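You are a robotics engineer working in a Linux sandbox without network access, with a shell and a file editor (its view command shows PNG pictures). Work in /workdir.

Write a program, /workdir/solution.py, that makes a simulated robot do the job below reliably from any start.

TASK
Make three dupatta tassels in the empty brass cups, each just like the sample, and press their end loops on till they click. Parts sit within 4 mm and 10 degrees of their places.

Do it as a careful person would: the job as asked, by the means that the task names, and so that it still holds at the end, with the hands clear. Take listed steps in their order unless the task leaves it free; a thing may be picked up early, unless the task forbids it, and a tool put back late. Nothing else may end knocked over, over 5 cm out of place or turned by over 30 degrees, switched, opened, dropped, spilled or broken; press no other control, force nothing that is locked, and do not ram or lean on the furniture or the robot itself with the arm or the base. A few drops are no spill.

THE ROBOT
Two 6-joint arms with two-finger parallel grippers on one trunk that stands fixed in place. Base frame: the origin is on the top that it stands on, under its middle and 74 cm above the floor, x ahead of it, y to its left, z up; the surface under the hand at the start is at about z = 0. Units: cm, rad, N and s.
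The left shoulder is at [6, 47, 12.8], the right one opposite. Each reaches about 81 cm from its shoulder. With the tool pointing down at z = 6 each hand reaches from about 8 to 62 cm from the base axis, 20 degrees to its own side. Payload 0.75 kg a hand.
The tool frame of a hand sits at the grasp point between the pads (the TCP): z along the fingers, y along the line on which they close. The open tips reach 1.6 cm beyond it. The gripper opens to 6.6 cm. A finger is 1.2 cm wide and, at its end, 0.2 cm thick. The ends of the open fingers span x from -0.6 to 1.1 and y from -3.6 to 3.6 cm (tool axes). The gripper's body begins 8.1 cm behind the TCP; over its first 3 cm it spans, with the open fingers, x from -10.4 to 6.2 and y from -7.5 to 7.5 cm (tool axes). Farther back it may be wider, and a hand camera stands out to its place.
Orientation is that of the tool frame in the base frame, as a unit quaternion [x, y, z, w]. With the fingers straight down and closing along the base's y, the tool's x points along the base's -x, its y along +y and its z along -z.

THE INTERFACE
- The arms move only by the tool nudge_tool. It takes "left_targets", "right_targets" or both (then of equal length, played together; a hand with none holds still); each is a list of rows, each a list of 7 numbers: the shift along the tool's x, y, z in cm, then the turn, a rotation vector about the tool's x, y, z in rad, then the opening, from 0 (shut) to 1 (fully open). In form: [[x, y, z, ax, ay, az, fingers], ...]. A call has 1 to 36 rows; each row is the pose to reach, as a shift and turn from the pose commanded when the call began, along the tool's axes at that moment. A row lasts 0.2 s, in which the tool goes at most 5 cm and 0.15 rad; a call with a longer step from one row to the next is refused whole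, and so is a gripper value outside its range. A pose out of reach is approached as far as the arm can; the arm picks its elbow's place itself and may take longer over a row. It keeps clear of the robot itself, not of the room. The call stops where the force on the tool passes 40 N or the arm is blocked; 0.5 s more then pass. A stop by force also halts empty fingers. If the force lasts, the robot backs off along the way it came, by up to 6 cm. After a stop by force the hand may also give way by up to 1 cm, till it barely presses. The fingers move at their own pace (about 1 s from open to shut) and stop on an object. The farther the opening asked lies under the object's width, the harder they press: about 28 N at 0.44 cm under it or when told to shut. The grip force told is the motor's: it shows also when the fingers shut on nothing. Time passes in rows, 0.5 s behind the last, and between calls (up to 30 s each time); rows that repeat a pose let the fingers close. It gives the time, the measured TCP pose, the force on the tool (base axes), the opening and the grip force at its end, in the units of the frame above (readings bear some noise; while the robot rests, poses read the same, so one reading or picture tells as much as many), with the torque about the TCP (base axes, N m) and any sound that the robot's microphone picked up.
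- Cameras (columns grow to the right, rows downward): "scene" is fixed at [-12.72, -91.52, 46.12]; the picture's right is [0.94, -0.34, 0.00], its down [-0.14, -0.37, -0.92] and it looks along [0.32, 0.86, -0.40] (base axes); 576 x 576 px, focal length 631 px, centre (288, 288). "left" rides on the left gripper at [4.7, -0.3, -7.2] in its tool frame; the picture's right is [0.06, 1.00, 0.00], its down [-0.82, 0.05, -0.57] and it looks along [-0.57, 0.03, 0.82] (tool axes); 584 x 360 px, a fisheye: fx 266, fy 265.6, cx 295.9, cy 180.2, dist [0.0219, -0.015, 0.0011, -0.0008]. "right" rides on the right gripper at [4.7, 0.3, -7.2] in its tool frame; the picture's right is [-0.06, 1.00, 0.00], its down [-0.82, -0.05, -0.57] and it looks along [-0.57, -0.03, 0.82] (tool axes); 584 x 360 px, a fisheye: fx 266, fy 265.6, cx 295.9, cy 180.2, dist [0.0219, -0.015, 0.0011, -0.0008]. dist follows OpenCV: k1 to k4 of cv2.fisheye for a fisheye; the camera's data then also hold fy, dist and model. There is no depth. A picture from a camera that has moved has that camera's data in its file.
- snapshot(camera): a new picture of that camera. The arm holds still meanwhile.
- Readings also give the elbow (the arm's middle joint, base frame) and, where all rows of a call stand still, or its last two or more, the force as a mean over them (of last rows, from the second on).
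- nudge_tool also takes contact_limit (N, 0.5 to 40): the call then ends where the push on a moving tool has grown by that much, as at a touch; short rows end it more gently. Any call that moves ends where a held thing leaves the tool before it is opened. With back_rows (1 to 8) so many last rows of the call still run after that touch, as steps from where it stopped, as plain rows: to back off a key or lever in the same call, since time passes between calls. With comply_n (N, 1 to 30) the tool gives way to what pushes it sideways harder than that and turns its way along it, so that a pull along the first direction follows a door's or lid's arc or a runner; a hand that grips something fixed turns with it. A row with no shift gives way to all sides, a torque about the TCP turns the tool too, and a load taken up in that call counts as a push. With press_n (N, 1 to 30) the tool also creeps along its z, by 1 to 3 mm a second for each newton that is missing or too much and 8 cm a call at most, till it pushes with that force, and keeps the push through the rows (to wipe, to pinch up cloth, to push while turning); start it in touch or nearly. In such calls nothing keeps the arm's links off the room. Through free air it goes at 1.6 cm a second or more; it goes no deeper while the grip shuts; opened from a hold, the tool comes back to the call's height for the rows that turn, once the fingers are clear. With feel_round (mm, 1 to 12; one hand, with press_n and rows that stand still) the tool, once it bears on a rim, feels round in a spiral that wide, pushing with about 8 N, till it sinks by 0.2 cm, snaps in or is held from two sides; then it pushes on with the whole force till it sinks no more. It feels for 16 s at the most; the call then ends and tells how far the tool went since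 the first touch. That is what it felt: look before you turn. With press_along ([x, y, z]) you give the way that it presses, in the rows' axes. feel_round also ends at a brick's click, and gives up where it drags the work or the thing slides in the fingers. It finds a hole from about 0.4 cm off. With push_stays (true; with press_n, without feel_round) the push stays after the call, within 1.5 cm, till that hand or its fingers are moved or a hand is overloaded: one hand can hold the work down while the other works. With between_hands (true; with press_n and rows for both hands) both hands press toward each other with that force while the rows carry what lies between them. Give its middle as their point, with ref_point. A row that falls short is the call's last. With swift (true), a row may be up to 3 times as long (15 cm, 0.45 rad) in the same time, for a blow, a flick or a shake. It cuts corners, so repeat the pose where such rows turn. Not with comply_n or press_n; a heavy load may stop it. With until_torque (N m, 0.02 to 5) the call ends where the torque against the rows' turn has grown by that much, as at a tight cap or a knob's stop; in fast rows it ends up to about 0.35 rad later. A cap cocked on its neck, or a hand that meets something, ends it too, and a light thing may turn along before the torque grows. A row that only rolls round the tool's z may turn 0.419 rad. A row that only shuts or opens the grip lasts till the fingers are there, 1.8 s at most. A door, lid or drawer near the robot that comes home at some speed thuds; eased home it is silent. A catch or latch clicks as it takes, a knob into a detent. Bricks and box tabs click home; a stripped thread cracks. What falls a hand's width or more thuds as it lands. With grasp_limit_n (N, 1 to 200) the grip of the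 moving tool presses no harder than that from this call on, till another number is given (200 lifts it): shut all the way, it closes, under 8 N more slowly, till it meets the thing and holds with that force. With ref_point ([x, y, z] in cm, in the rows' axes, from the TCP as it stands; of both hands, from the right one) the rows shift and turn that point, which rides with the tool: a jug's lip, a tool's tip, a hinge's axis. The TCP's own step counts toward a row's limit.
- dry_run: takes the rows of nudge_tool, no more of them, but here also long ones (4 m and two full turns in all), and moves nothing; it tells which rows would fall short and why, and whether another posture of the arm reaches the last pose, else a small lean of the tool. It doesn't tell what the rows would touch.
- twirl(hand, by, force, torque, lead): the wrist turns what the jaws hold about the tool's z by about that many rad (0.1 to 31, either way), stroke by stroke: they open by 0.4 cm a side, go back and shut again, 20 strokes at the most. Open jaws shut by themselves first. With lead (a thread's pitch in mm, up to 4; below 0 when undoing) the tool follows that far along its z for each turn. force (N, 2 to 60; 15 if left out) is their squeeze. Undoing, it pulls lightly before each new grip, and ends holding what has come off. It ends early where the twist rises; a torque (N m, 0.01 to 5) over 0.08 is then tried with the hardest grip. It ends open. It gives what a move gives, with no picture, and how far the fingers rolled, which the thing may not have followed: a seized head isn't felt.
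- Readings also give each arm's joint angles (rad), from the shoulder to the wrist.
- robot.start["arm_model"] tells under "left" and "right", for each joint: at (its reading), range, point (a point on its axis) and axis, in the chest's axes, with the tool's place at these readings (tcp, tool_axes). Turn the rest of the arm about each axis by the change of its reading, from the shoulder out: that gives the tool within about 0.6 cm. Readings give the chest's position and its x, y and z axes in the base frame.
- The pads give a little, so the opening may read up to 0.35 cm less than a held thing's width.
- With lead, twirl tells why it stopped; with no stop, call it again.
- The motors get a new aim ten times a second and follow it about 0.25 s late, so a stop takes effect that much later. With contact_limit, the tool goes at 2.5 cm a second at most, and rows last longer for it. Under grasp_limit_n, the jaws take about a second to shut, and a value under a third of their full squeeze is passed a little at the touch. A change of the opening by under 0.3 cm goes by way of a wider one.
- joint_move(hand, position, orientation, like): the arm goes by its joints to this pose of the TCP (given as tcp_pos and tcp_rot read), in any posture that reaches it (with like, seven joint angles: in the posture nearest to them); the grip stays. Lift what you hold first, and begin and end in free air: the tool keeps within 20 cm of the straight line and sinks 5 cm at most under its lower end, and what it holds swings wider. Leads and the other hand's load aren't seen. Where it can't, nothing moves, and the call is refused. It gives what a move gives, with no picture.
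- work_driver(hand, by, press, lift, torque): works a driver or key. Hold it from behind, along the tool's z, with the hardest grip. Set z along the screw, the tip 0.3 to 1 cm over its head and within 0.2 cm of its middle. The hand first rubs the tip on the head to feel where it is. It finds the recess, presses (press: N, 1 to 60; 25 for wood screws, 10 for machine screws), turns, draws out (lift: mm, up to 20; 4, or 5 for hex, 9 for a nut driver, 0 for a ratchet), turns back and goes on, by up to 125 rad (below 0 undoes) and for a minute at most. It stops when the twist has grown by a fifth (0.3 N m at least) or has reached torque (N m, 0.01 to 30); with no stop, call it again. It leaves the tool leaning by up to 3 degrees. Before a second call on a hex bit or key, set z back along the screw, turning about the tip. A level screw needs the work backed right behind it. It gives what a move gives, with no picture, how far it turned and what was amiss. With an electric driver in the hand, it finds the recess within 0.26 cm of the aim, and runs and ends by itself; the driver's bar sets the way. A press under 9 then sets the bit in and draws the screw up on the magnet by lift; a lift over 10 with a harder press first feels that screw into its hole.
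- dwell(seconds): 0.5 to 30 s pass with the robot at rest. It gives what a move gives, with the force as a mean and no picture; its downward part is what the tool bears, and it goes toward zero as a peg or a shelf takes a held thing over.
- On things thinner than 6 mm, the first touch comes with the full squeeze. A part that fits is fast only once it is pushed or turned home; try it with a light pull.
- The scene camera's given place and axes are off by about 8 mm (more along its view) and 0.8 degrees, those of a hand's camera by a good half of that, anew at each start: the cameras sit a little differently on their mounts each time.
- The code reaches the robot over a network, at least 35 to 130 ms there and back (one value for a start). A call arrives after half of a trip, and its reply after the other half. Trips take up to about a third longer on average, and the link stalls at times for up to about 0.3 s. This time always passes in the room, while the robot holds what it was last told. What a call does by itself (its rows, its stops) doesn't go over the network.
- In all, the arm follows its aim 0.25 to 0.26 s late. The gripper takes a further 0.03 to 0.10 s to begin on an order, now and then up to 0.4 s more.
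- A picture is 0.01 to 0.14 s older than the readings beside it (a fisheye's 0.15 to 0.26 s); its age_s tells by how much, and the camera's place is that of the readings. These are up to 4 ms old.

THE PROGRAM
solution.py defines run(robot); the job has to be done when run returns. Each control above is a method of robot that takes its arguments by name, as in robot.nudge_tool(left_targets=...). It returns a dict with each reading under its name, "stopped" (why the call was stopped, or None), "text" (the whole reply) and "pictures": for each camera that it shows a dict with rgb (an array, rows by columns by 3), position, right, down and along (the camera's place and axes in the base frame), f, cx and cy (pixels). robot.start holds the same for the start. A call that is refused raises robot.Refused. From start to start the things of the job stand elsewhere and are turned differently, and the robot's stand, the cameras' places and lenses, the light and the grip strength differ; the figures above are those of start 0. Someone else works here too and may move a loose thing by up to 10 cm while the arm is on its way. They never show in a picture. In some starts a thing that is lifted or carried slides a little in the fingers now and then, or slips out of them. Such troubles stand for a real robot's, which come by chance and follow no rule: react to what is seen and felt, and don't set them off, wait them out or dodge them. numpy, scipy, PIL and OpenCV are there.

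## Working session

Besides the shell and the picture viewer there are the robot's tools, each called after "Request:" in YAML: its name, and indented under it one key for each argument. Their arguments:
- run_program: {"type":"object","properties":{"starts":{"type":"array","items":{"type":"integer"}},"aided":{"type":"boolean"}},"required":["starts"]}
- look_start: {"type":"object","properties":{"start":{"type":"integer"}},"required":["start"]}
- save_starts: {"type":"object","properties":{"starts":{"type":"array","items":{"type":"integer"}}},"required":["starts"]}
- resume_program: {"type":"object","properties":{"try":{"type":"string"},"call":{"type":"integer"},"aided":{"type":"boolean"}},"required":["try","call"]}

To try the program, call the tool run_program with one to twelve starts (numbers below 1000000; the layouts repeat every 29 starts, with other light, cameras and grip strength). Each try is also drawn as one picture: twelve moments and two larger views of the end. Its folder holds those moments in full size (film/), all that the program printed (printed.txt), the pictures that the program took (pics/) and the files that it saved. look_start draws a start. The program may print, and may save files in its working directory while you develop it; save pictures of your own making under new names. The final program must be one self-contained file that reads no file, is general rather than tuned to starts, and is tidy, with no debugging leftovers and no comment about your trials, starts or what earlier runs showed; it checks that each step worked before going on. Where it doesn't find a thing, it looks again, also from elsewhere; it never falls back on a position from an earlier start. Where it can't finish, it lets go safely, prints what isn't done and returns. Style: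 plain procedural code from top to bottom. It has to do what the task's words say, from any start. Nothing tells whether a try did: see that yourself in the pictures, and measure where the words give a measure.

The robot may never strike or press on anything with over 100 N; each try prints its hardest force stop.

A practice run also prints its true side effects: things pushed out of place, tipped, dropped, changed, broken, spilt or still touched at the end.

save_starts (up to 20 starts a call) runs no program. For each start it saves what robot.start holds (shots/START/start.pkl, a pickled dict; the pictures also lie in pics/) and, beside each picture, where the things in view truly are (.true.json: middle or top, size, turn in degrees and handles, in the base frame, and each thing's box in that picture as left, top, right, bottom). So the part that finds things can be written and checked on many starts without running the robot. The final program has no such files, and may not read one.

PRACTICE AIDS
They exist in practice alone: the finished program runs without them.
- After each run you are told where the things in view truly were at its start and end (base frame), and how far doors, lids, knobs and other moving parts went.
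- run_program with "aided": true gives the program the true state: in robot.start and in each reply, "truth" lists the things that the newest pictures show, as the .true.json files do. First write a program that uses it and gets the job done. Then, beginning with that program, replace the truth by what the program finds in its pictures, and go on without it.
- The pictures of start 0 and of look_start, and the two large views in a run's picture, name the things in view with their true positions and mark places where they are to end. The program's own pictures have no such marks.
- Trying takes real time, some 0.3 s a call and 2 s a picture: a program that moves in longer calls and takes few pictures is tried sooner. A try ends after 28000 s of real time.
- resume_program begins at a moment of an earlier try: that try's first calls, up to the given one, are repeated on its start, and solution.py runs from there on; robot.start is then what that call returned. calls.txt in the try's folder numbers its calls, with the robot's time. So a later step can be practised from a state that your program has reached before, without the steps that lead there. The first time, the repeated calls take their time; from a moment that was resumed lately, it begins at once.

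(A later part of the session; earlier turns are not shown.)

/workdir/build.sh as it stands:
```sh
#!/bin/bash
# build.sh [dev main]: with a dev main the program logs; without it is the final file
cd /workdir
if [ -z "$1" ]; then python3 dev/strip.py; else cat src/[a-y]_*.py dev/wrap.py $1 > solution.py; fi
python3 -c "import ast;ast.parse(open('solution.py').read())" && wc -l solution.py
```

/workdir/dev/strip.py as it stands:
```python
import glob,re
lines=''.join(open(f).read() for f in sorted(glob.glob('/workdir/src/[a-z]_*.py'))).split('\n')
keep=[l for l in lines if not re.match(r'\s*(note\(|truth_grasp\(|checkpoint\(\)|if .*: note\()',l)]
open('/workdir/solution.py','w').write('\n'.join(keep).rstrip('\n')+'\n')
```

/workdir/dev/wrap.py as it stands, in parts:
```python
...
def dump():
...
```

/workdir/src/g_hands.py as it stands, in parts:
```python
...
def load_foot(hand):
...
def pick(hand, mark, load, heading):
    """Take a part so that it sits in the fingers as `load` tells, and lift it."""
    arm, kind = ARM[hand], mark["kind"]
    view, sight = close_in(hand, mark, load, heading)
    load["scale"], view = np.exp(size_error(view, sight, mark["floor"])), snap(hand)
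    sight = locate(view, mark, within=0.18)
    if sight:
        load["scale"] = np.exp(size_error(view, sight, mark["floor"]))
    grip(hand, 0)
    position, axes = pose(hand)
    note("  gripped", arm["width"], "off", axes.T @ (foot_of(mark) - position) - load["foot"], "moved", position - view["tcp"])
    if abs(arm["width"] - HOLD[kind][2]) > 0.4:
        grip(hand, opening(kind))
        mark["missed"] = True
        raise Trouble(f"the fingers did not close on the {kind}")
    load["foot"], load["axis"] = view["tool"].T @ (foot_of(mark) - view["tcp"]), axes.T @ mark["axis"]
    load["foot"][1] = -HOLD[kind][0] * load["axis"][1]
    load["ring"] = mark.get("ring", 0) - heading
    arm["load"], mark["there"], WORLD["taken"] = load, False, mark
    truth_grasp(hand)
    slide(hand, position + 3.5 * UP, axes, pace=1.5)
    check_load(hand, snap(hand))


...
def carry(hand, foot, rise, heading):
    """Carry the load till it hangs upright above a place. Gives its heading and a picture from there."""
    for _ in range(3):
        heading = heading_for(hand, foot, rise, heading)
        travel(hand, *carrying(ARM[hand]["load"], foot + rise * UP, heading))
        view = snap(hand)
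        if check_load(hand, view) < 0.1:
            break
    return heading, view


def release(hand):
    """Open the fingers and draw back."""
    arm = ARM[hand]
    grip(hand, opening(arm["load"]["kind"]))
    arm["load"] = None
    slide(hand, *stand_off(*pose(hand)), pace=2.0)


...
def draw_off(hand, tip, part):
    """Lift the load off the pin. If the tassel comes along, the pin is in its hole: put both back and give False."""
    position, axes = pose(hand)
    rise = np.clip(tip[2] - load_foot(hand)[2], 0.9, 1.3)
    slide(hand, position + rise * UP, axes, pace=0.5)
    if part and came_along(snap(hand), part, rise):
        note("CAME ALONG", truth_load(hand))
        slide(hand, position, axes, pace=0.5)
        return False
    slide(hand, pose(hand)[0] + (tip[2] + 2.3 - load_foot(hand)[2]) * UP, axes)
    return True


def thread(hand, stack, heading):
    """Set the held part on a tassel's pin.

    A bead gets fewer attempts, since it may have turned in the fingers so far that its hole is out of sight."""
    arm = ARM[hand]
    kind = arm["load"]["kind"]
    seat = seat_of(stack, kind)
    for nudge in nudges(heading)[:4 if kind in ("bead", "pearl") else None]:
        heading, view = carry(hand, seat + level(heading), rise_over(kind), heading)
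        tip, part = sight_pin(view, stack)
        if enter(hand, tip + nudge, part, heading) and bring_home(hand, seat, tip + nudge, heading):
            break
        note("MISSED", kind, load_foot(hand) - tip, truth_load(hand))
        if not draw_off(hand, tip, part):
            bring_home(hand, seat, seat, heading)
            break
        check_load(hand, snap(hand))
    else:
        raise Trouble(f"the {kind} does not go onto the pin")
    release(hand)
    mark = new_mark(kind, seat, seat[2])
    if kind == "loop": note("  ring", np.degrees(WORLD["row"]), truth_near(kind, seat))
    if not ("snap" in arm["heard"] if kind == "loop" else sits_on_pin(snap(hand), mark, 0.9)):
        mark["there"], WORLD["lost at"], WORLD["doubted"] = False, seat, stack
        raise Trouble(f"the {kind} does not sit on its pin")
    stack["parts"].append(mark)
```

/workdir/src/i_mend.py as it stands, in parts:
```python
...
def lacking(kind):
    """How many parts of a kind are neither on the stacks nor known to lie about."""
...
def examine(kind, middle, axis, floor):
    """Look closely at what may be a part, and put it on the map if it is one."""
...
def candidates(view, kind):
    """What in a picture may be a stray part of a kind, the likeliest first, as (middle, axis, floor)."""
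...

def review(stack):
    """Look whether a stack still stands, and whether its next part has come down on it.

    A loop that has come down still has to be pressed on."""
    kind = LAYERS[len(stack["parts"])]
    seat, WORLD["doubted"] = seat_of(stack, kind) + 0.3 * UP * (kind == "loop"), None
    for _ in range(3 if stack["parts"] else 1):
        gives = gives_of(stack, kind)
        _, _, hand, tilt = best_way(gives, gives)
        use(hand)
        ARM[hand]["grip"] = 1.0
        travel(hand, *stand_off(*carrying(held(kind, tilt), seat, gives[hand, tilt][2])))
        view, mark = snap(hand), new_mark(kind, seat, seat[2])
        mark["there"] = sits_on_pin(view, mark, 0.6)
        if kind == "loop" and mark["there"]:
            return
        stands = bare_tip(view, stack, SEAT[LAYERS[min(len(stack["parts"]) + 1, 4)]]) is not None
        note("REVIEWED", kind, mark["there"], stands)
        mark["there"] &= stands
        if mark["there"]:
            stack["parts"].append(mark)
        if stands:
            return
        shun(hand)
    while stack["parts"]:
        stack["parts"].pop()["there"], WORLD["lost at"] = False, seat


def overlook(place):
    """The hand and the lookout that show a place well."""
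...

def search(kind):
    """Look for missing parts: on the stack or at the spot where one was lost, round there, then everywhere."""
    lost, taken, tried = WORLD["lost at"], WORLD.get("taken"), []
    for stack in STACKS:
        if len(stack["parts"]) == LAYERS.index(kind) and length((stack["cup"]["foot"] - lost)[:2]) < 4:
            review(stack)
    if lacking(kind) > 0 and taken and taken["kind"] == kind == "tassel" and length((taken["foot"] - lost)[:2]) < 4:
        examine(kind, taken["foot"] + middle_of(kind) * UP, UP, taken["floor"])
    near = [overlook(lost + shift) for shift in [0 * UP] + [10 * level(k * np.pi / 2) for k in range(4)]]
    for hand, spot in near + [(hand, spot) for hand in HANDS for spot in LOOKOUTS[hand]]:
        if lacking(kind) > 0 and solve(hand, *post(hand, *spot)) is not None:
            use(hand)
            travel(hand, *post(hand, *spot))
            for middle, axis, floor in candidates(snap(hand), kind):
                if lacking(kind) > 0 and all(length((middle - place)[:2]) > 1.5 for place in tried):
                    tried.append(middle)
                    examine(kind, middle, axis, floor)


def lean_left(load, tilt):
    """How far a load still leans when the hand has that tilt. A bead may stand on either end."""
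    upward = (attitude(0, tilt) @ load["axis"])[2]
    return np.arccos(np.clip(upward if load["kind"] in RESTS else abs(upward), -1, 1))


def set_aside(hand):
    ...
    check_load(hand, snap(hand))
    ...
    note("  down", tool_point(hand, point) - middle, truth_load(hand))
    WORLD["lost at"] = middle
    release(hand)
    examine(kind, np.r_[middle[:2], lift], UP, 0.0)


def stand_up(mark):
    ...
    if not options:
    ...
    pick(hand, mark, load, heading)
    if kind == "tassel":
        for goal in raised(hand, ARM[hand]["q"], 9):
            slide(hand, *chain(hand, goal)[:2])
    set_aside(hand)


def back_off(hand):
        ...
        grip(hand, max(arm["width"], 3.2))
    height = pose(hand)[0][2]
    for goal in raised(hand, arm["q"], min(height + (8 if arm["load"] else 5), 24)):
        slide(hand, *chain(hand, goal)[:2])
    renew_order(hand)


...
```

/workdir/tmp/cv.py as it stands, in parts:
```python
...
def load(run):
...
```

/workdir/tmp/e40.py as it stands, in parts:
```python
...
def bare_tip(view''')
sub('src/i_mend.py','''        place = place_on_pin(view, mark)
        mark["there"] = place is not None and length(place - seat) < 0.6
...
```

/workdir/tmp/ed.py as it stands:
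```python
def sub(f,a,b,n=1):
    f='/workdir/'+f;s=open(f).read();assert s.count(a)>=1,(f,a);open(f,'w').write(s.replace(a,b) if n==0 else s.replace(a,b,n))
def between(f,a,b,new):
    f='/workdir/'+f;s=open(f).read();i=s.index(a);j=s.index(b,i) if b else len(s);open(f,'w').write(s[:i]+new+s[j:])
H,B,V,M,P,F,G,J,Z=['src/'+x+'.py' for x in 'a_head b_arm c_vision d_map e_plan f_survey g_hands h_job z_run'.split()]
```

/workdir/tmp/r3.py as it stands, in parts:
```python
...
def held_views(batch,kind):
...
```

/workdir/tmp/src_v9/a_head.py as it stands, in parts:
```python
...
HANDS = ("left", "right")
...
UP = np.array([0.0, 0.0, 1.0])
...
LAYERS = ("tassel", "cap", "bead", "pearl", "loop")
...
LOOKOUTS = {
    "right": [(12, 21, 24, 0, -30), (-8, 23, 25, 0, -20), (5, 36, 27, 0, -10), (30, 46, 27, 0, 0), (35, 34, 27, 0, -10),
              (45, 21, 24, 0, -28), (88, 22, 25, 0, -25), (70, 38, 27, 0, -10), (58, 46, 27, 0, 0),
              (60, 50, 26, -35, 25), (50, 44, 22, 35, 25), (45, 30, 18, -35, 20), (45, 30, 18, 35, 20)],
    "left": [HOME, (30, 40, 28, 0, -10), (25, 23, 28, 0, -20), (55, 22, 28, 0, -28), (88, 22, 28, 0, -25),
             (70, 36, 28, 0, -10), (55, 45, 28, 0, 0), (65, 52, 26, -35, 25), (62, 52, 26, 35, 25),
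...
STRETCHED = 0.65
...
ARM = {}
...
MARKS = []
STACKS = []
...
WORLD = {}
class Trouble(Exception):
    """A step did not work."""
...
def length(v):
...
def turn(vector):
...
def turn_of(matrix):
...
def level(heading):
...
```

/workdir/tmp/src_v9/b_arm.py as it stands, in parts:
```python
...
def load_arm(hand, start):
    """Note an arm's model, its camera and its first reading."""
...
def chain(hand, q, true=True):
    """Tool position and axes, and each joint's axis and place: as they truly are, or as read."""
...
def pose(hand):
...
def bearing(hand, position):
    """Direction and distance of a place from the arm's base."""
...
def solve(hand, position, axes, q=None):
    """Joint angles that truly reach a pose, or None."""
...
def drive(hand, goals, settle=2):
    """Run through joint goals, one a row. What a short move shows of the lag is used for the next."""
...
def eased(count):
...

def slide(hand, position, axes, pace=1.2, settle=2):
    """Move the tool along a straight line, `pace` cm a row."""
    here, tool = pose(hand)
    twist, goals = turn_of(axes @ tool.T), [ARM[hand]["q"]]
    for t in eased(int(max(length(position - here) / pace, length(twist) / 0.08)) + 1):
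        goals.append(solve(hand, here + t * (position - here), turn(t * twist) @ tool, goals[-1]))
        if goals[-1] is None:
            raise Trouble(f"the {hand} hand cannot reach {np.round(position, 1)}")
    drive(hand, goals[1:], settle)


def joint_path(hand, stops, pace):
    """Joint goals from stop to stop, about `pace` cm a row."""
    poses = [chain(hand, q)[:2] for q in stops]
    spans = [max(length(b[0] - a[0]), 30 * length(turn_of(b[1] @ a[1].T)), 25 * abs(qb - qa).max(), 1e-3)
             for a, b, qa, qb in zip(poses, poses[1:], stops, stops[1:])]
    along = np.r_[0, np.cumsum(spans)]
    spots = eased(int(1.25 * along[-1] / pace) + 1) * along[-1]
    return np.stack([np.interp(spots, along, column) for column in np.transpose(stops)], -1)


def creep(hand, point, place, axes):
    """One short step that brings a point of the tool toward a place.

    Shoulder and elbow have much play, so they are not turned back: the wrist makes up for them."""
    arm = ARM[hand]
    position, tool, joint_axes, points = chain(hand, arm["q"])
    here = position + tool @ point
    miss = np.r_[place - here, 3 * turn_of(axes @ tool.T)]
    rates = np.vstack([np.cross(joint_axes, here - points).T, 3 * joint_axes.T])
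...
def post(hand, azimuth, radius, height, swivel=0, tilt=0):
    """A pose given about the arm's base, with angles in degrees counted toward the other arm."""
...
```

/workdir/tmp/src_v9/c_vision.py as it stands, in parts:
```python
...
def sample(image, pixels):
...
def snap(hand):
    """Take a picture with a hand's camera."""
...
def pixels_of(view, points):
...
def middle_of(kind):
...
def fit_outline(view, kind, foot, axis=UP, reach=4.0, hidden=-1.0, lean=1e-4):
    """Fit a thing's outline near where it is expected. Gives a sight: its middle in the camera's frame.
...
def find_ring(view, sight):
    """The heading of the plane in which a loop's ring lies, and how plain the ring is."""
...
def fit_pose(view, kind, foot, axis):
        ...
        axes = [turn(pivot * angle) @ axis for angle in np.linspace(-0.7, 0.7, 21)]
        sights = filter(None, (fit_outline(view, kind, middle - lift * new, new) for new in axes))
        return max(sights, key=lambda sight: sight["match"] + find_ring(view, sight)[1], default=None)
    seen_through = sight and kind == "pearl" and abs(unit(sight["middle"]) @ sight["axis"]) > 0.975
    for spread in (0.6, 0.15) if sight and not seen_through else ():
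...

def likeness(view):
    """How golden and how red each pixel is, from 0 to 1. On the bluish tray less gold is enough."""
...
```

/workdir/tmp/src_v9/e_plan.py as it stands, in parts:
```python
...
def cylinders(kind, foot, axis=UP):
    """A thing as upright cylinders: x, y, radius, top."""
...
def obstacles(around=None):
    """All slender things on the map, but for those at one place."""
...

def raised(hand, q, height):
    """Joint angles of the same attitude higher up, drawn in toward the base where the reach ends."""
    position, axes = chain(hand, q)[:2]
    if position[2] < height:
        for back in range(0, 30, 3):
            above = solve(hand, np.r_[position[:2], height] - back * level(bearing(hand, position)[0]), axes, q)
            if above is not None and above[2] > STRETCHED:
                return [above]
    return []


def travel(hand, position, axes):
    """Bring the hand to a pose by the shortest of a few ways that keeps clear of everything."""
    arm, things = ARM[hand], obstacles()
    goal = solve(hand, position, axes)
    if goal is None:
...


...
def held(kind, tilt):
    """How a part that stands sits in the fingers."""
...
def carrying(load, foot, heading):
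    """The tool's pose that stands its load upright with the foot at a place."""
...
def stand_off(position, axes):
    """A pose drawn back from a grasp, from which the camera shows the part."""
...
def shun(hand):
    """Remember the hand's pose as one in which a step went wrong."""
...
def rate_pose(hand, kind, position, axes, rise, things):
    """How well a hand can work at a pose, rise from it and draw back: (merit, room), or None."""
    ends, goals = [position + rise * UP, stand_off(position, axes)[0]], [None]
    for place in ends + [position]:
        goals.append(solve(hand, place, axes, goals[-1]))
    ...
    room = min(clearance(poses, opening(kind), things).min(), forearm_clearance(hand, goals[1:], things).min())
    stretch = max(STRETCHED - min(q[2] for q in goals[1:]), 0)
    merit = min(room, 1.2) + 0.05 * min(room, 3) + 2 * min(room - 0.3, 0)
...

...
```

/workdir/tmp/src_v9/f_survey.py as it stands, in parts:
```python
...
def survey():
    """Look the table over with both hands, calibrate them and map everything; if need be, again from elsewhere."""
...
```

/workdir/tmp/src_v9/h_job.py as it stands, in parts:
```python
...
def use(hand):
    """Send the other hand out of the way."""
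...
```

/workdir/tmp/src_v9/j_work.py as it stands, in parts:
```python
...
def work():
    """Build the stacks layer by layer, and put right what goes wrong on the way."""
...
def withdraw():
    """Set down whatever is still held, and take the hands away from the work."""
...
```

```bash
cd /workdir; grep -E "^MOVE cap|tip |MISSED|entered|  load|hover" runs/024_start205/out.txt | sed -n '/MOVE cap/,$p' | head -56 | cut -c1-170; echo;  grep -E "^MOVE cap|tip |MISSED|entered|  load|hover" runs/024_start206/out.txt | sed -n '/MOVE cap/,$p' | head -26 | cut -c1-170
```

```text
MOVE cap [23.52  6.7  -0.01] to [32.95 11.5   1.8 ] left 18 rooms 3.0 4.4 headings [-66.5 -52.8] 210.4 call 140 pic 41
  load [-0.05 -0.   -0.03] turned 12 match 0.89 width 2.5 | T-e [-0.36  0.4  -0.01] tilt 0
  load [0.   0.01 0.  ] turned 1 match 0.85 width 2.49 | T-e [-0.53  0.51  0.  ] tilt 0
  tip [ 0.03  0.05 12.9 ] guess [ 0.05 -0.03 -0.  ] 1.0 | T-tip [-0.48  0.55] tilt 0
  hover [-0.05  0.01  0.13] | T-e [-0.43  0.49  0.02] tilt 0
  entered [ 0.06  0.01 -1.03] | T-e [-0.54  0.49 -0.07] tilt 0
  load [-0.    0.01 -0.  ] turned 4 match 0.86 width 2.49 | T-e [-0.55  0.49 -0.07] tilt 0
MOVE cap [40.33 -1.57 -0.02] to [32.72 -2.47  1.8 ] right 10 rooms 1.2 4.3 headings [52.93 59.03] 256.6 call 171 pic 48
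  load [-0.03  0.   -0.01] turned 4 match 0.95 width 2.38 | T-e [-0.31  0.64  0.02] tilt 0
  load [-0. -0. -0.] turned 2 match 0.82 width 2.38 | T-e [-0.26  0.55 -0.02] tilt 0
  tip [-0.    0.03 12.9 ] guess [ 0.07  0.15 -0.  ] 1.0 | T-tip [-0.22  0.55] tilt 0
  hover [ 0.04 -0.06 -0.12] | T-e [-0.26  0.51 -0.03] tilt 0
  entered [-0.07 -0.06 -0.08] | T-e [-0.25  0.51 -0.03] tilt 0
MISSED cap [-0.07 -0.06 -0.08] | T-e [-0.25  0.51 -0.03] tilt 0 call 197 pic 54
  load [-0.   -0.01 -0.  ] turned 2 match 0.86 width 2.38 | T-e [-0.27  0.58  0.08] tilt 0
  load [0. 0. 0.] turned 1 match 0.84 width 2.38 | T-e [-0.27  0.54  0.04] tilt 0
  tip [-0.02  0.01 12.9 ] guess [ 0.05  0.14 -0.  ] 1.0 | T-tip [-0.21  0.57] tilt 0
  hover [ 0.01 -0.03 -0.13] | T-e [-0.23  0.5  -0.02] tilt 0
  entered [-0.04 -0.05 -1.19] | T-e [-0.28  0.51 -0.01] tilt 1
  load [ 0.   -0.01  0.  ] turned 6 match 0.93 width 2.38 | T-e [-0.29  0.51 -0.01] tilt 1
MOVE cap [ 17.64 -21.81  -0.02] to [32.83  4.51  1.8 ] right 18 rooms 0.6 1.7 headings [ 5.2  62.49] 312.9 call 224 pic 59
  load [-0.11 -0.01 -0.09] turned 5 match 0.89 width 2.53 | T-e [ 0.11  0.37 -0.08] tilt 1
  load [0.02 0.02 0.01] turned 3 match 0.85 width 2.53 | T-e [-0.32  0.66 -0.16] tilt 1
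  tip [ 0.03 -0.09 12.9 ] guess [ 0.1   0.07 -0.  ] 1.0 | T-tip [-0.36  0.58] tilt 0
  hover [ 0.   -0.04 -0.12] | T-e [-0.36  0.63 -0.13] tilt 1
  entered [-0.    0.05 -0.13] | T-e [-0.25  0.64 -0.17] tilt 0
MISSED cap [-0.    0.05 -0.13] | T-e [-0.25  0.64 -0.17] tilt 0 call 245 pic 65
  load [-0.    0.01 -0.  ] turned 4 match 0.83 width 2.53 | T-e [-0.35  0.6  -0.1 ] tilt 0
  load [ 0.01 -0.01  0.01] turned 1 match 0.87 width 2.53 | T-e [-0.38  0.56 -0.12] tilt 0
  tip [ 0.06 -0.03 12.9 ] guess [ 0.12  0.12 -0.  ] 1.0 | T-tip [-0.39  0.52] tilt 0
  hover [ 0.05 -0.03  0.49] | T-e [-0.33  0.63 -0.15] tilt 0
  entered [ 0.04  0.02 -0.15] | T-e [-0.32  0.58 -0.15] tilt 0
MISSED cap [ 0.04  0.02 -0.15] | T-e [-0.32  0.58 -0.15] tilt 0 call 263 pic 69
  load [-0.01 -0.   -0.  ] turned 0 match 0.82 width 2.52 | T-e [-0.33  0.6  -0.11] tilt 0
  load [-0.  0. -0.] turned 3 match 0.85 width 2.52 | T-e [-0.32  0.61 -0.12] tilt 1
  tip [ 0.12  0.05 12.9 ] guess [ 0.15  0.14 -0.  ] 1.0 | T-tip [-0.34  0.45] tilt 1
  hover [-0.01  0.05  0.04] | T-e [-0.34  0.57 -0.19] tilt 1
  entered [ 0.06  0.07 -0.17] | T-e [-0.31  0.66 -0.13] tilt 0
MISSED cap [-0.03 -0.11 -0.17] | T-e [-0.31  0.66 -0.13] tilt 0 call 277 pic 73
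  load [-0.    0.01 -0.  ] turned 3 match 0.85 width 2.52 | T-e [-0.3   0.59 -0.2 ] tilt 0
  load [ 0.   -0.01  0.  ] turned 2 match 0.85 width 2.52 | T-e [-0.29  0.64 -0.16] tilt 1
  tip [ 0.03 -0.02 12.9 ] guess [ 0.1   0.12 -0.  ] 1.0 | T-tip [-0.36  0.51] tilt 0
  hover [ 0.02 -0.05  0.09] | T-e [-0.27  0.56 -0.14] tilt 0
  entered [-0.09 -0.01  0.15] | T-e [-0.27  0.62 -0.15] tilt 0
MISSED cap [0.01 0.17 0.15] | T-e [-0.27  0.62 -0.15] tilt 0 call 291 pic 77
  load [0.01 0.01 0.  ] turned 5 match 0.84 width 2.52 | T-e [-0.32  0.63 -0.15] tilt 0
  load [-0.01 -0.01 -0.01] turned 2 match 0.85 width 2.52 | T-e [-0.35  0.58 -0.16] tilt 1
  tip [ 0.02 -0.08 12.9 ] guess [ 0.11  0.08 -0.  ] 1.0 | T-tip [-0.35  0.57] tilt 0
  hover [-0.01 -0.02  0.13] | T-e [-0.35  0.67 -0.18] tilt 0
  entered [ 0.04 -0.01 -1.07] | T-e [-0.3   0.65 -0.13] tilt 1
  load [0.02 0.   0.01] turned 3 match 0.84 width 2.52 | T-e [-0.29  0.66 -0.11] tilt 1
  load [-0.05 -0.01 -0.05] turned 1 match 0.96 width 2.51 | T-e [-0.15  0.43  0.04] tilt 0
  load [0.01 0.01 0.01] turned 1 match 1.0 width 2.51 | T-e [-0.45  0.53  0.02] tilt 0
  tip [-0.03  0.05 12.9 ] guess [-0.09  0.04  6.6 ] 1.0 | T-tip [-0.53  0.45] tilt 0
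  hover [0.13 0.   0.  ] | T-e [-0.45  0.56 -0.01] tilt 0
  entered [-0.   -0.03 -1.01] | T-e [-0.53  0.5  -0.04] tilt 0

MOVE cap [41.87  3.88 -0.02] to [27.71 16.65  1.8 ] left 18 rooms 4.3 4.3 headings [-50.25 -54.42] 208.4 call 138 pic 41
  load [-0.06  0.01 -0.05] turned 1 match 0.86 width 2.53 | T-e [-0.14  0.51  0.11] tilt 0
  load [ 0.01 -0.    0.  ] turned 1 match 0.86 width 2.53 | T-e [-0.29  0.37  0.08] tilt 0
  tip [-0.01 -0.01 12.9 ] guess [ 0.09 -0.14  0.  ] 1.0 | T-tip [-0.2   0.26] tilt 0
  hover [-0.05 -0.02 -0.11] | T-e [-0.26  0.37  0.06] tilt 0
  entered [ 0.09  0.09 -0.95] | T-e [-0.19  0.37  0.05] tilt 1
  load [-0. -0. -0.] turned 3 match 0.89 width 2.53 | T-e [-0.19  0.37  0.05] tilt 1
MOVE cap [  3.51 -12.71  -0.01] to [27.57  2.66  1.8 ] right 18 rooms 1.3 4.5 headings [94.15 66.52] 253.6 call 167 pic 48
  load [-0.09 -0.   -0.02] turned 2 match 0.86 width 2.5 | T-e [0.06 0.21 0.08] tilt 0
  load [ 0.01 -0.    0.  ] turned 2 match 0.83 width 2.5 | T-e [-0.1   0.36  0.03] tilt 0
  tip [ 0.06 -0.06 12.9 ] guess [ 0.11  0.07 -0.  ] 1.0 | T-tip [-0.13  0.4 ] tilt 0
  hover [-0.04 -0.06 -0.2 ] | T-e [-0.18  0.4   0.05] tilt 1
  entered [ 0.09 -0.   -0.86] | T-e [-0.11  0.34  0.06] tilt 0
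  load [-0.01 -0.01 -0.  ] turned 5 match 0.89 width 2.5 | T-e [-0.12  0.34  0.06] tilt 0
MOVE cap [ 37.1  -35.79  -0.03] to [27.63  9.62  1.8 ] right 26 rooms 1.0 0.9 headings [-40.18  69.1 ] 293.5 call 200 pic 55
  load [-0. -0. -0.] turned 0 match 0.86 width 2.35 | T-e [ 0.21  0.56 -0.  ] tilt 0
  load [0.02 0.   0.01] turned 1 match 0.83 width 2.35 | T-e [-0.15  0.5  -0.06] tilt 0
  tip [ 0.04 -0.06 12.9 ] guess [0.07 0.1  0.  ] 1.0 | T-tip [-0.16  0.43] tilt 0
  hover [-0.01 -0.03  0.15] | T-e [-0.15  0.51  0.  ] tilt 0
  entered [ 0.02  0.   -0.1 ] | T-e [-0.18  0.48 -0.  ] tilt 0
MISSED cap [ 0.02  0.   -0.1 ] | T-e [-0.18  0.48 -0.  ] tilt 0 call 223 pic 61
  load [-0.  0. -0.] turned 1 match 0.81 width 2.35 | T-e [-0.18  0.48 -0.04] tilt 0
  load [0. 0. 0.] turned 1 match 0.83 width 2.35 | T-e [-0.11  0.41 -0.03] tilt 0
  tip [-0.01 -0.08 12.9 ] guess [0.04 0.1  0.  ] 1.0 | T-tip [-0.12  0.45] tilt 0
  hover [ 0.05 -0.1  -0.93] | T-e [-0.17  0.48 -0.02] tilt 0
  entered [-0.11 -0.02 -1.13] | T-e [-0.22  0.5  -0.07] tilt 0
```

```bash
cd /workdir; cat > tmp/e41.py <<'E'
from ed import *
I='src/i_mend.py'
between(B,'def slide(','def joint_path','''def slide(hand, position, axes, pace=1.2, settle=2):
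    """Move the tool along a straight line, `pace` cm a row."""
    here, tool = pose(hand)
    twist, goals = turn_of(axes @ tool.T), [ARM[hand]["q"]]
    for t in eased(int(max(length(position - here) / pace, length(twist) / 0.08)) + 1):
        goal = solve(hand, here + t * (position - here), turn(t * twist) @ tool, goals[-1])
        goals += [] if goal is None else [goal]
    if goal is None:
        raise Trouble(f"the {hand} hand cannot reach {np.round(position, 1)}")
    drive(hand, goals[1:], settle)


def drawn_in(hand, position, axes, q, elbow):
    """Joint angles for a pose, which is drawn in toward the base till the elbow is bent that much; or None."""
    for back in np.r_[0:3, 3:30:3]:
        goal = solve(hand, position - back * level(bearing(hand, position)[0]), axes, q)
        if goal is not None and goal[2] > elbow:
            return goal
    return None


def retreat(hand, position, axes, pace=1.2):
    """Like slide, for a way out. Where the reach ends, it leads toward the base."""
    goal = drawn_in(hand, position, axes, ARM[hand]["q"], 0.4)
    if goal is not None:
        slide(hand, *chain(hand, goal)[:2], pace=pace)


''')
between(P,'def raised(','def travel','''def raised(hand, q, height):
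    """Joint angles of the same attitude higher up, as a list of one or none."""
    position, axes = chain(hand, q)[:2]
    above = drawn_in(hand, np.r_[position[:2], height], axes, q, STRETCHED) if position[2] < height else None
    return [] if above is None else [above]


''')
sub(P,'''def travel(hand, position, axes):''','''def travel(hand, position, axes, extra=()):''')
sub(P,'''    arm, things = ARM[hand], obstacles()
''','''    arm, things = ARM[hand], np.vstack([obstacles(), *extra])
''')
sub(P,'''    """How well a hand can work at a pose, rise from it and draw back: (merit, room), or None."""''',
'''    """How well a hand can work at a pose, rise from it and draw back: (merit, room), or None.

    A tassel needs reach to spare, since the hand makes up for its slightest lean."""''')
sub(P,'max(STRETCHED - min(q[2]','max(STRETCHED + 0.3 * (kind == "tassel") - min(q[2]')
sub(G,'''    slide(hand, position + 3.5 * UP, axes, pace=1.5)''','''    retreat(hand, position + 3.5 * UP, axes, pace=1.5)''')
sub(G,'''    arm["load"] = None
    slide(hand, *stand_off(*pose(hand)), pace=2.0)''','''    WORLD["lost at"], arm["load"] = load_foot(hand), None
    retreat(hand, *stand_off(*pose(hand)), pace=2.0)''')
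sub(G,'''    slide(hand, pose(hand)[0] + (tip[2] + 2.3 - load_foot(hand)[2]) * UP, axes)''','''    retreat(hand, pose(hand)[0] + (tip[2] + 2.3 - load_foot(hand)[2]) * UP, axes)''')
sub(G,'''        mark["there"], WORLD["lost at"], WORLD["doubted"] = False, seat, stack
''','''        mark["there"], WORLD["doubted"] = False, stack
''')
sub(I,'''    WORLD["lost at"] = middle
    release''','''    release''')
sub(I,'''    height = pose(hand)[0][2]
    for goal in raised(hand, arm["q"], min(height + (8 if arm["load"] else 5), 24)):
        slide(hand, *chain(hand, goal)[:2])
''','''    position, axes = pose(hand)
    retreat(hand, position + np.clip(24 - position[2], 0, 8 if arm["load"] else 5) * UP, axes)
''')
sub(I,'''    if kind == "tassel":
        for goal in raised(hand, ARM[hand]["q"], 9):
            slide(hand, *chain(hand, goal)[:2])
''','''    if kind == "tassel":
        position, axes = pose(hand)
        retreat(hand, np.r_[position[:2], max(position[2], 9)], axes)
''')
sub(I,'''    for _ in range(3 if stack["parts"] else 1):
        gives''','''    for _ in range(3):
        gives''')
sub(I,'''        travel(hand, *stand_off(*carrying(held(kind, tilt), seat, gives[hand, tilt][2])))
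''','''        travel(hand, *stand_off(*carrying(held(kind, tilt), seat, gives[hand, tilt][2])), cylinders(kind, seat))
''')
sub(I,'''        if stands:
            return
        shun(hand)''','''        if stands or (kind == "tassel" and not shows_silk(view, seat)):
            return
        shun(hand)''')
sub(I,'''def review(stack):''','''def shows_silk(view, foot):
    """Whether there is red where a tassel would stand in a cup."""
    return np.median(sample(likeness(view)[1], pixels_of(view, foot + np.linspace(2.8, 4, 5)[:, None] * UP))) > 0.3


def review(stack):''')
between(I,'def search(kind):','def lean_left','''def sweep(kind, lookouts, tried):
    """Go from lookout to lookout and examine what may be a missing part, unless its place has been tried."""
    for hand, spot in lookouts:
        if lacking(kind) > 0 and solve(hand, *post(hand, *spot)) is not None:
            use(hand)
            travel(hand, *post(hand, *spot))
            for middle, axis, floor in candidates(snap(hand), kind):
                if lacking(kind) > 0 and all(length((middle - place)[:2]) > 1.5 for place in tried):
                    tried.append(middle)
                    examine(kind, middle, axis, floor)


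def search(kind):
    """Look for missing parts: at the spot where one was lost, round there, on the stacks, then everywhere."""
    lost, taken, tried = WORLD["lost at"], WORLD.get("taken"), []
    stacks = [stack for stack in STACKS if len(stack["parts"]) == LAYERS.index(kind) and taken]
    close = [length((stack["cup"]["foot"] - lost)[:2]) < 4 for stack in stacks]
    if any(close):
        review(stacks.pop(close.index(True)))
    if lacking(kind) > 0 and taken and taken["kind"] == kind == "tassel" and length((taken["foot"] - lost)[:2]) < 4:
        examine(kind, taken["foot"] + middle_of(kind) * UP, UP, taken["floor"])
    sweep(kind, [overlook(lost + shift) for shift in [0 * UP] + [10 * level(k * np.pi / 2) for k in range(4)]], tried)
    for stack in stacks:
        if lacking(kind) > 0:
            review(stack)
    sweep(kind, [(hand, spot) for hand in HANDS for spot in LOOKOUTS[hand]], tried)


''')
E
cd tmp && python3 e41.py && cd .. && ./build.sh && python3 dev/lint.py; grep -n "sweep" src/*.py
cat > tmp/r7.py <<'E'
from r3 import *
import off
R=[]
for b in ('020','021','023','024'):
  for run,v,t,foot,axis in held_views(b,'loop'):
    s=fit_outline(v,'loop',foot,axis,reach=16)
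    if not s: continue
    middle=v['eye']+v['axes']@s['middle'];row=[]
    for a in np.linspace(-.7,.7,21):
        new=turn(v['tool'][:,1]*a)@axis
        q=fit_outline(v,'loop',middle-middle_of('loop')*new,new)
        row.append((q['match'],find_ring(v,q)[1],np.degrees(np.arccos(min((v['axes']@q['axis'])[2],1)))) if q else (-9,0,0))
    R.append((run,v['n'],t['tilt'],np.degrees(np.arccos(axis[2])),np.array(row),foot[2]))
pickle.dump(R,open('/workdir/tmp/loops.pkl','wb'))
E
cd tmp; time python3 r7.py
```

```text
2275 solution.py
unused top: ['run']
axes_of undefined {'columns'}
adjust shadows {'sweep'}
[]
src/d_map.py:34:            sweep = np.cross(spins, points[:, None] - hubs)
src/d_map.py:36:            rates = np.concatenate([-plain, -sweep[:, :8], -own, -sweep[:, 8:], -sweep[:, 2:8], plain], 1)
src/i_mend.py:152:def sweep(kind, lookouts, tried):
src/i_mend.py:173:    sweep(kind, [overlook(lost + shift) for shift in [0 * UP] + [10 * level(k * np.pi / 2) for k in range(4)]], tried)
src/i_mend.py:177:    sweep(kind, [(hand, spot) for hand in HANDS for spot in LOOKOUTS[hand]], tried)
real	3m40.375s
user	3m23.720s
sys	0m11.262s
```

```bash
cd /workdir; sed -i 's/def sweep(kind/def comb(kind/; s/    sweep(kind/    comb(kind/' src/i_mend.py; cd tmp; cat > r8.py <<'E'
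import pickle,numpy as np
R=pickle.load(open('loops.pkl','rb'));A=abs(np.linspace(-.7,.7,21))
print(len(R))
for pen in (0,.2,.4,.6,1.0):
    E=[];fp=0;fn=0;pos=0
    for run,n,true,guess,row,z in R:
        k=(row[:,0]+row[:,1]-pen*A).argmax();est=row[k,2];E.append(abs(est-true))
        turned=A[k]>.28
        if true<8 and guess<8 and turned: fp+=1
        if abs(true-guess)>20: pos+=1;fn+=not turned
    print(pen,np.round(np.percentile(E,[50,90,97,99]),1),'fp',fp,'fn',fn,'of',pos)
for run,n,true,guess,row,z in R:
    k=(row[:,0]+row[:,1]).argmax()
    if A[k]>.28 or true>12: print(run,n,'true',true,'guess',round(guess),'est',round(row[k,2]),'best',np.round(row[k,:2],2),'straight',np.round(row[10,:2],2),'z',round(z,1))
E
python3 r8.py
```

```text
442
0 [ 3.   8.  15.  25.8] fp 9 fn 0 of 7
0.2 [ 3.   7.  12.  17.8] fp 5 fn 0 of 7
0.4 [ 0.9  6.1 12.  17.8] fp 5 fn 0 of 7
0.6 [ 0.7  4.   8.1 17.4] fp 5 fn 1 of 7
1.0 [ 0.4  4.   7.  10.6] fp 2 fn 1 of 7
020_start15 118 true 26 guess 1 est 28 best [0.83 0.66] straight [ 0.8  -0.18] z 15.0
020_start15 119 true 26 guess 0 est 28 best [1.   0.64] straight [1.   0.11] z 16.9
020_start17 133 true 43 guess 0 est 40 best [0.33 0.28] straight [ 0.49 -1.3 ] z 17.0
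020_start20 122 true 35 guess 0 est 36 best [0.86 1.11] straight [0.71 0.03] z 17.1
021_start28 123 true 25 guess 0 est 20 best [1.   1.31] straight [0.8  0.99] z 14.2
021_start28 124 true 34 guess 0 est 36 best [0.88 0.86] straight [ 0.62 -0.11] z 16.9
021_start36 128 true 0 guess 0 est 28 best [0.54 1.46] straight [0.82 1.14] z 14.5
023_start111 172 true 13 guess 0 est 16 best [0.95 0.98] straight [0.91 0.74] z 15.4
023_start111 173 true 14 guess 0 est 8 best [1.   0.97] straight [1.   0.82] z 15.9
023_start111 174 true 14 guess 0 est 16 best [1.   1.02] straight [1.   0.75] z 16.3
023_start111 175 true 14 guess 0 est 16 best [1.   1.01] straight [1.   0.73] z 16.5
023_start111 176 true 14 guess 0 est 16 best [0.95 0.98] straight [0.83 0.72] z 13.7
023_start111 191 true 20 guess 0 est 20 best [0.91 1.15] straight [0.95 0.41] z 14.7
023_start111 192 true 20 guess 0 est 20 best [1.  1.1] straight [0.74 0.38] z 16.9
023_start111 193 true 21 guess 0 est 24 best [0.96 0.82] straight [0.85 0.24] z 17.0
023_start56 133 true 1 guess 0 est 24 best [0.58 1.13] straight [0.38 1.06] z 14.5
023_start56 142 true 0 guess 0 est 24 best [0.39 0.96] straight [0.4  0.53] z 15.2
023_start56 145 true 0 guess 0 est 20 best [0.49 1.12] straight [0.48 0.56] z 14.9
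023_start56 150 true 1 guess 1 est 20 best [0.51 1.03] straight [0.59 0.63] z 15.2
023_start56 153 true 0 guess 0 est 32 best [0.55 1.24] straight [0.38 0.87] z 14.5
024_start206 133 true 1 guess 0 est 32 best [0.31 0.57] straight [ 0.25 -0.41] z 15.4
024_start206 136 true 1 guess 0 est 32 best [0.65 1.13] straight [0.81 0.86] z 14.4
024_start209 130 true 1 guess 0 est 28 best [0.84 1.39] straight [0.89 1.13] z 14.4
```

```bash
cd /workdir/tmp; cat > r8.py <<'E'
import pickle,numpy as np
R=pickle.load(open('loops.pkl','rb'));A=abs(np.linspace(-.7,.7,21))
for name,f in {'sum':lambda r:r[:,0]+r[:,1],'2m':lambda r:2*r[:,0]+r[:,1],'prod':lambda r:r[:,0]*(1+r[:,1]),'prod2':lambda r:np.maximum(r[:,0],0)**2*(1+r[:,1])}.items():
  for pen in (0,.3,.45,.6):
    E=[];fp=0;fn=0;pos=0;T=[]
    for run,n,true,guess,row,z in R:
        k=(f(row)-pen*A).argmax();est=row[k,2];E.append(abs(est-true))
        turned=A[k]>.28
        if true<8 and guess<8 and turned: fp+=1
        if abs(true-guess)>12: T.append(round(est-true))
    print(name,pen,np.round(np.percentile(E,[50,90,97,99]),1),'fp',fp,T)
E
python3 r8.py
```

```text
sum 0 [ 3.   8.  15.  25.8] fp 9 [2, 2, -3, 1, -5, 2, 3, -6, 2, 2, 2, 0, 0, 3]
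sum 0.3 [ 1.   7.  12.  17.8] fp 5 [2, 2, -3, 1, -5, -6, -5, -6, 2, 2, 2, 0, 0, 3]
sum 0.45 [ 0.9  5.8 11.8 17.4] fp 5 [-6, 2, -3, -3, -5, -6, -5, -6, 2, 2, 2, 0, 0, 3]
sum 0.6 [ 0.7  4.   8.1 17.4] fp 5 [-6, 2, -3, -3, -9, -6, -5, -6, -6, -6, 2, 0, 0, 3]
2m 0 [ 4.   8.  14.4 19.7] fp 6 [-6, 2, -3, 1, -5, -6, 3, -6, 2, 2, 2, 0, 0, 3]
2m 0.3 [ 2.   8.  12.  19.7] fp 6 [-6, 2, -3, -7, -5, -6, -5, -6, 2, 2, 2, 0, 0, 3]
2m 0.45 [ 0.9  7.  12.  17.4] fp 5 [-6, 2, -3, -7, -5, -6, -5, -6, 2, 2, 2, 0, 0, 3]
2m 0.6 [ 0.8  4.   8.1 17.4] fp 5 [-6, 2, -3, -7, -9, -6, -5, -6, -6, -6, 2, -4, 0, 3]
prod 0 [ 3.1  8.  14.4 21.8] fp 6 [-6, 2, -3, 1, -5, -6, 3, -6, 2, 2, 2, 0, 0, 3]
prod 0.3 [ 1.   7.  12.  15.6] fp 4 [-6, 2, -3, -7, -5, -6, -5, -6, 2, 2, 2, 0, 0, 3]
prod 0.45 [ 0.9  6.1 12.  15. ] fp 4 [-6, 2, -3, -7, -5, -6, -5, -6, 2, 2, 2, -4, 0, 3]
prod 0.6 [ 0.8  4.   8.  13.8] fp 3 [-6, 2, -3, -7, -9, -6, -5, -6, -6, -6, 2, -4, 0, 3]
prod2 0 [ 4.  8. 15. 22.] fp 7 [-6, 2, -3, -7, -5, -6, 3, -6, 2, 2, 2, -4, 0, 3]
prod2 0.3 [ 3.   8.  12.  17.8] fp 4 [-6, 2, -35, -7, -5, -10, -5, -6, 2, 2, 2, -4, 0, 3]
prod2 0.45 [ 0.9  7.  12.  13.8] fp 2 [-6, 2, -43, -7, -5, -10, -5, -6, 2, 2, 2, -4, 0, 3]
prod2 0.6 [ 0.8  4.   8.7 12. ] fp 1 [-6, 2, -43, -7, -9, -10, -5, -6, -6, -6, 2, -4, 0, 3]
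```

```bash
cd /workdir; cat > tmp/e42.py <<'E'
from ed import *
sub(V,'''        sights = filter(None, (fit_outline(view, kind, middle - lift * new, new) for new in axes))
        return max(sights, key=lambda sight: sight["match"] + find_ring(view, sight)[1], default=None)
''','''        sights = [(fit_outline(view, kind, middle - lift * new, new), length(new - axis)) for new in axes]
        options = [(fit["match"] + find_ring(view, fit)[1] - 0.3 * turned, fit) for fit, turned in sights if fit]
        return max(options, key=lambda option: option[0], default=(0, None))[1]
''')
E
cd tmp && python3 e42.py && cd .. && cat > dev/m10.py <<'E'
import os
def main(robot):
    global release
    WORLD['robot']=robot
    for h in HANDS: load_arm(h,robot.start)
    survey()
    print([(m['kind'],m.get('count'),m['foot']) for m in MARKS if m['there']])
    start=int(os.getcwd().split('start')[-1].split('_')[0]);real=release;count=[0]
    def faulty(hand):
        kind=ARM[hand]['load']['kind'];on=load_foot(hand)[2]>1.2
        real(hand);count[0]+=on
        if on and count[0] in (1,3,5,8,11,14):
            if count[0] in (3,8): WORLD['lost at']=np.array([20,-25,0.])
            raise Trouble('INJECTED after '+kind)
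    if start in (239,): release=faulty
    try: work()
    finally:
        withdraw();print('DONE',[len(s['parts']) for s in STACKS])
E
./build.sh && python3 dev/lint.py; ./build.sh dev/m10.py
```

```text
2276 solution.py
unused top: ['run']
axes_of undefined {'columns'}
[]
2374 solution.py
```

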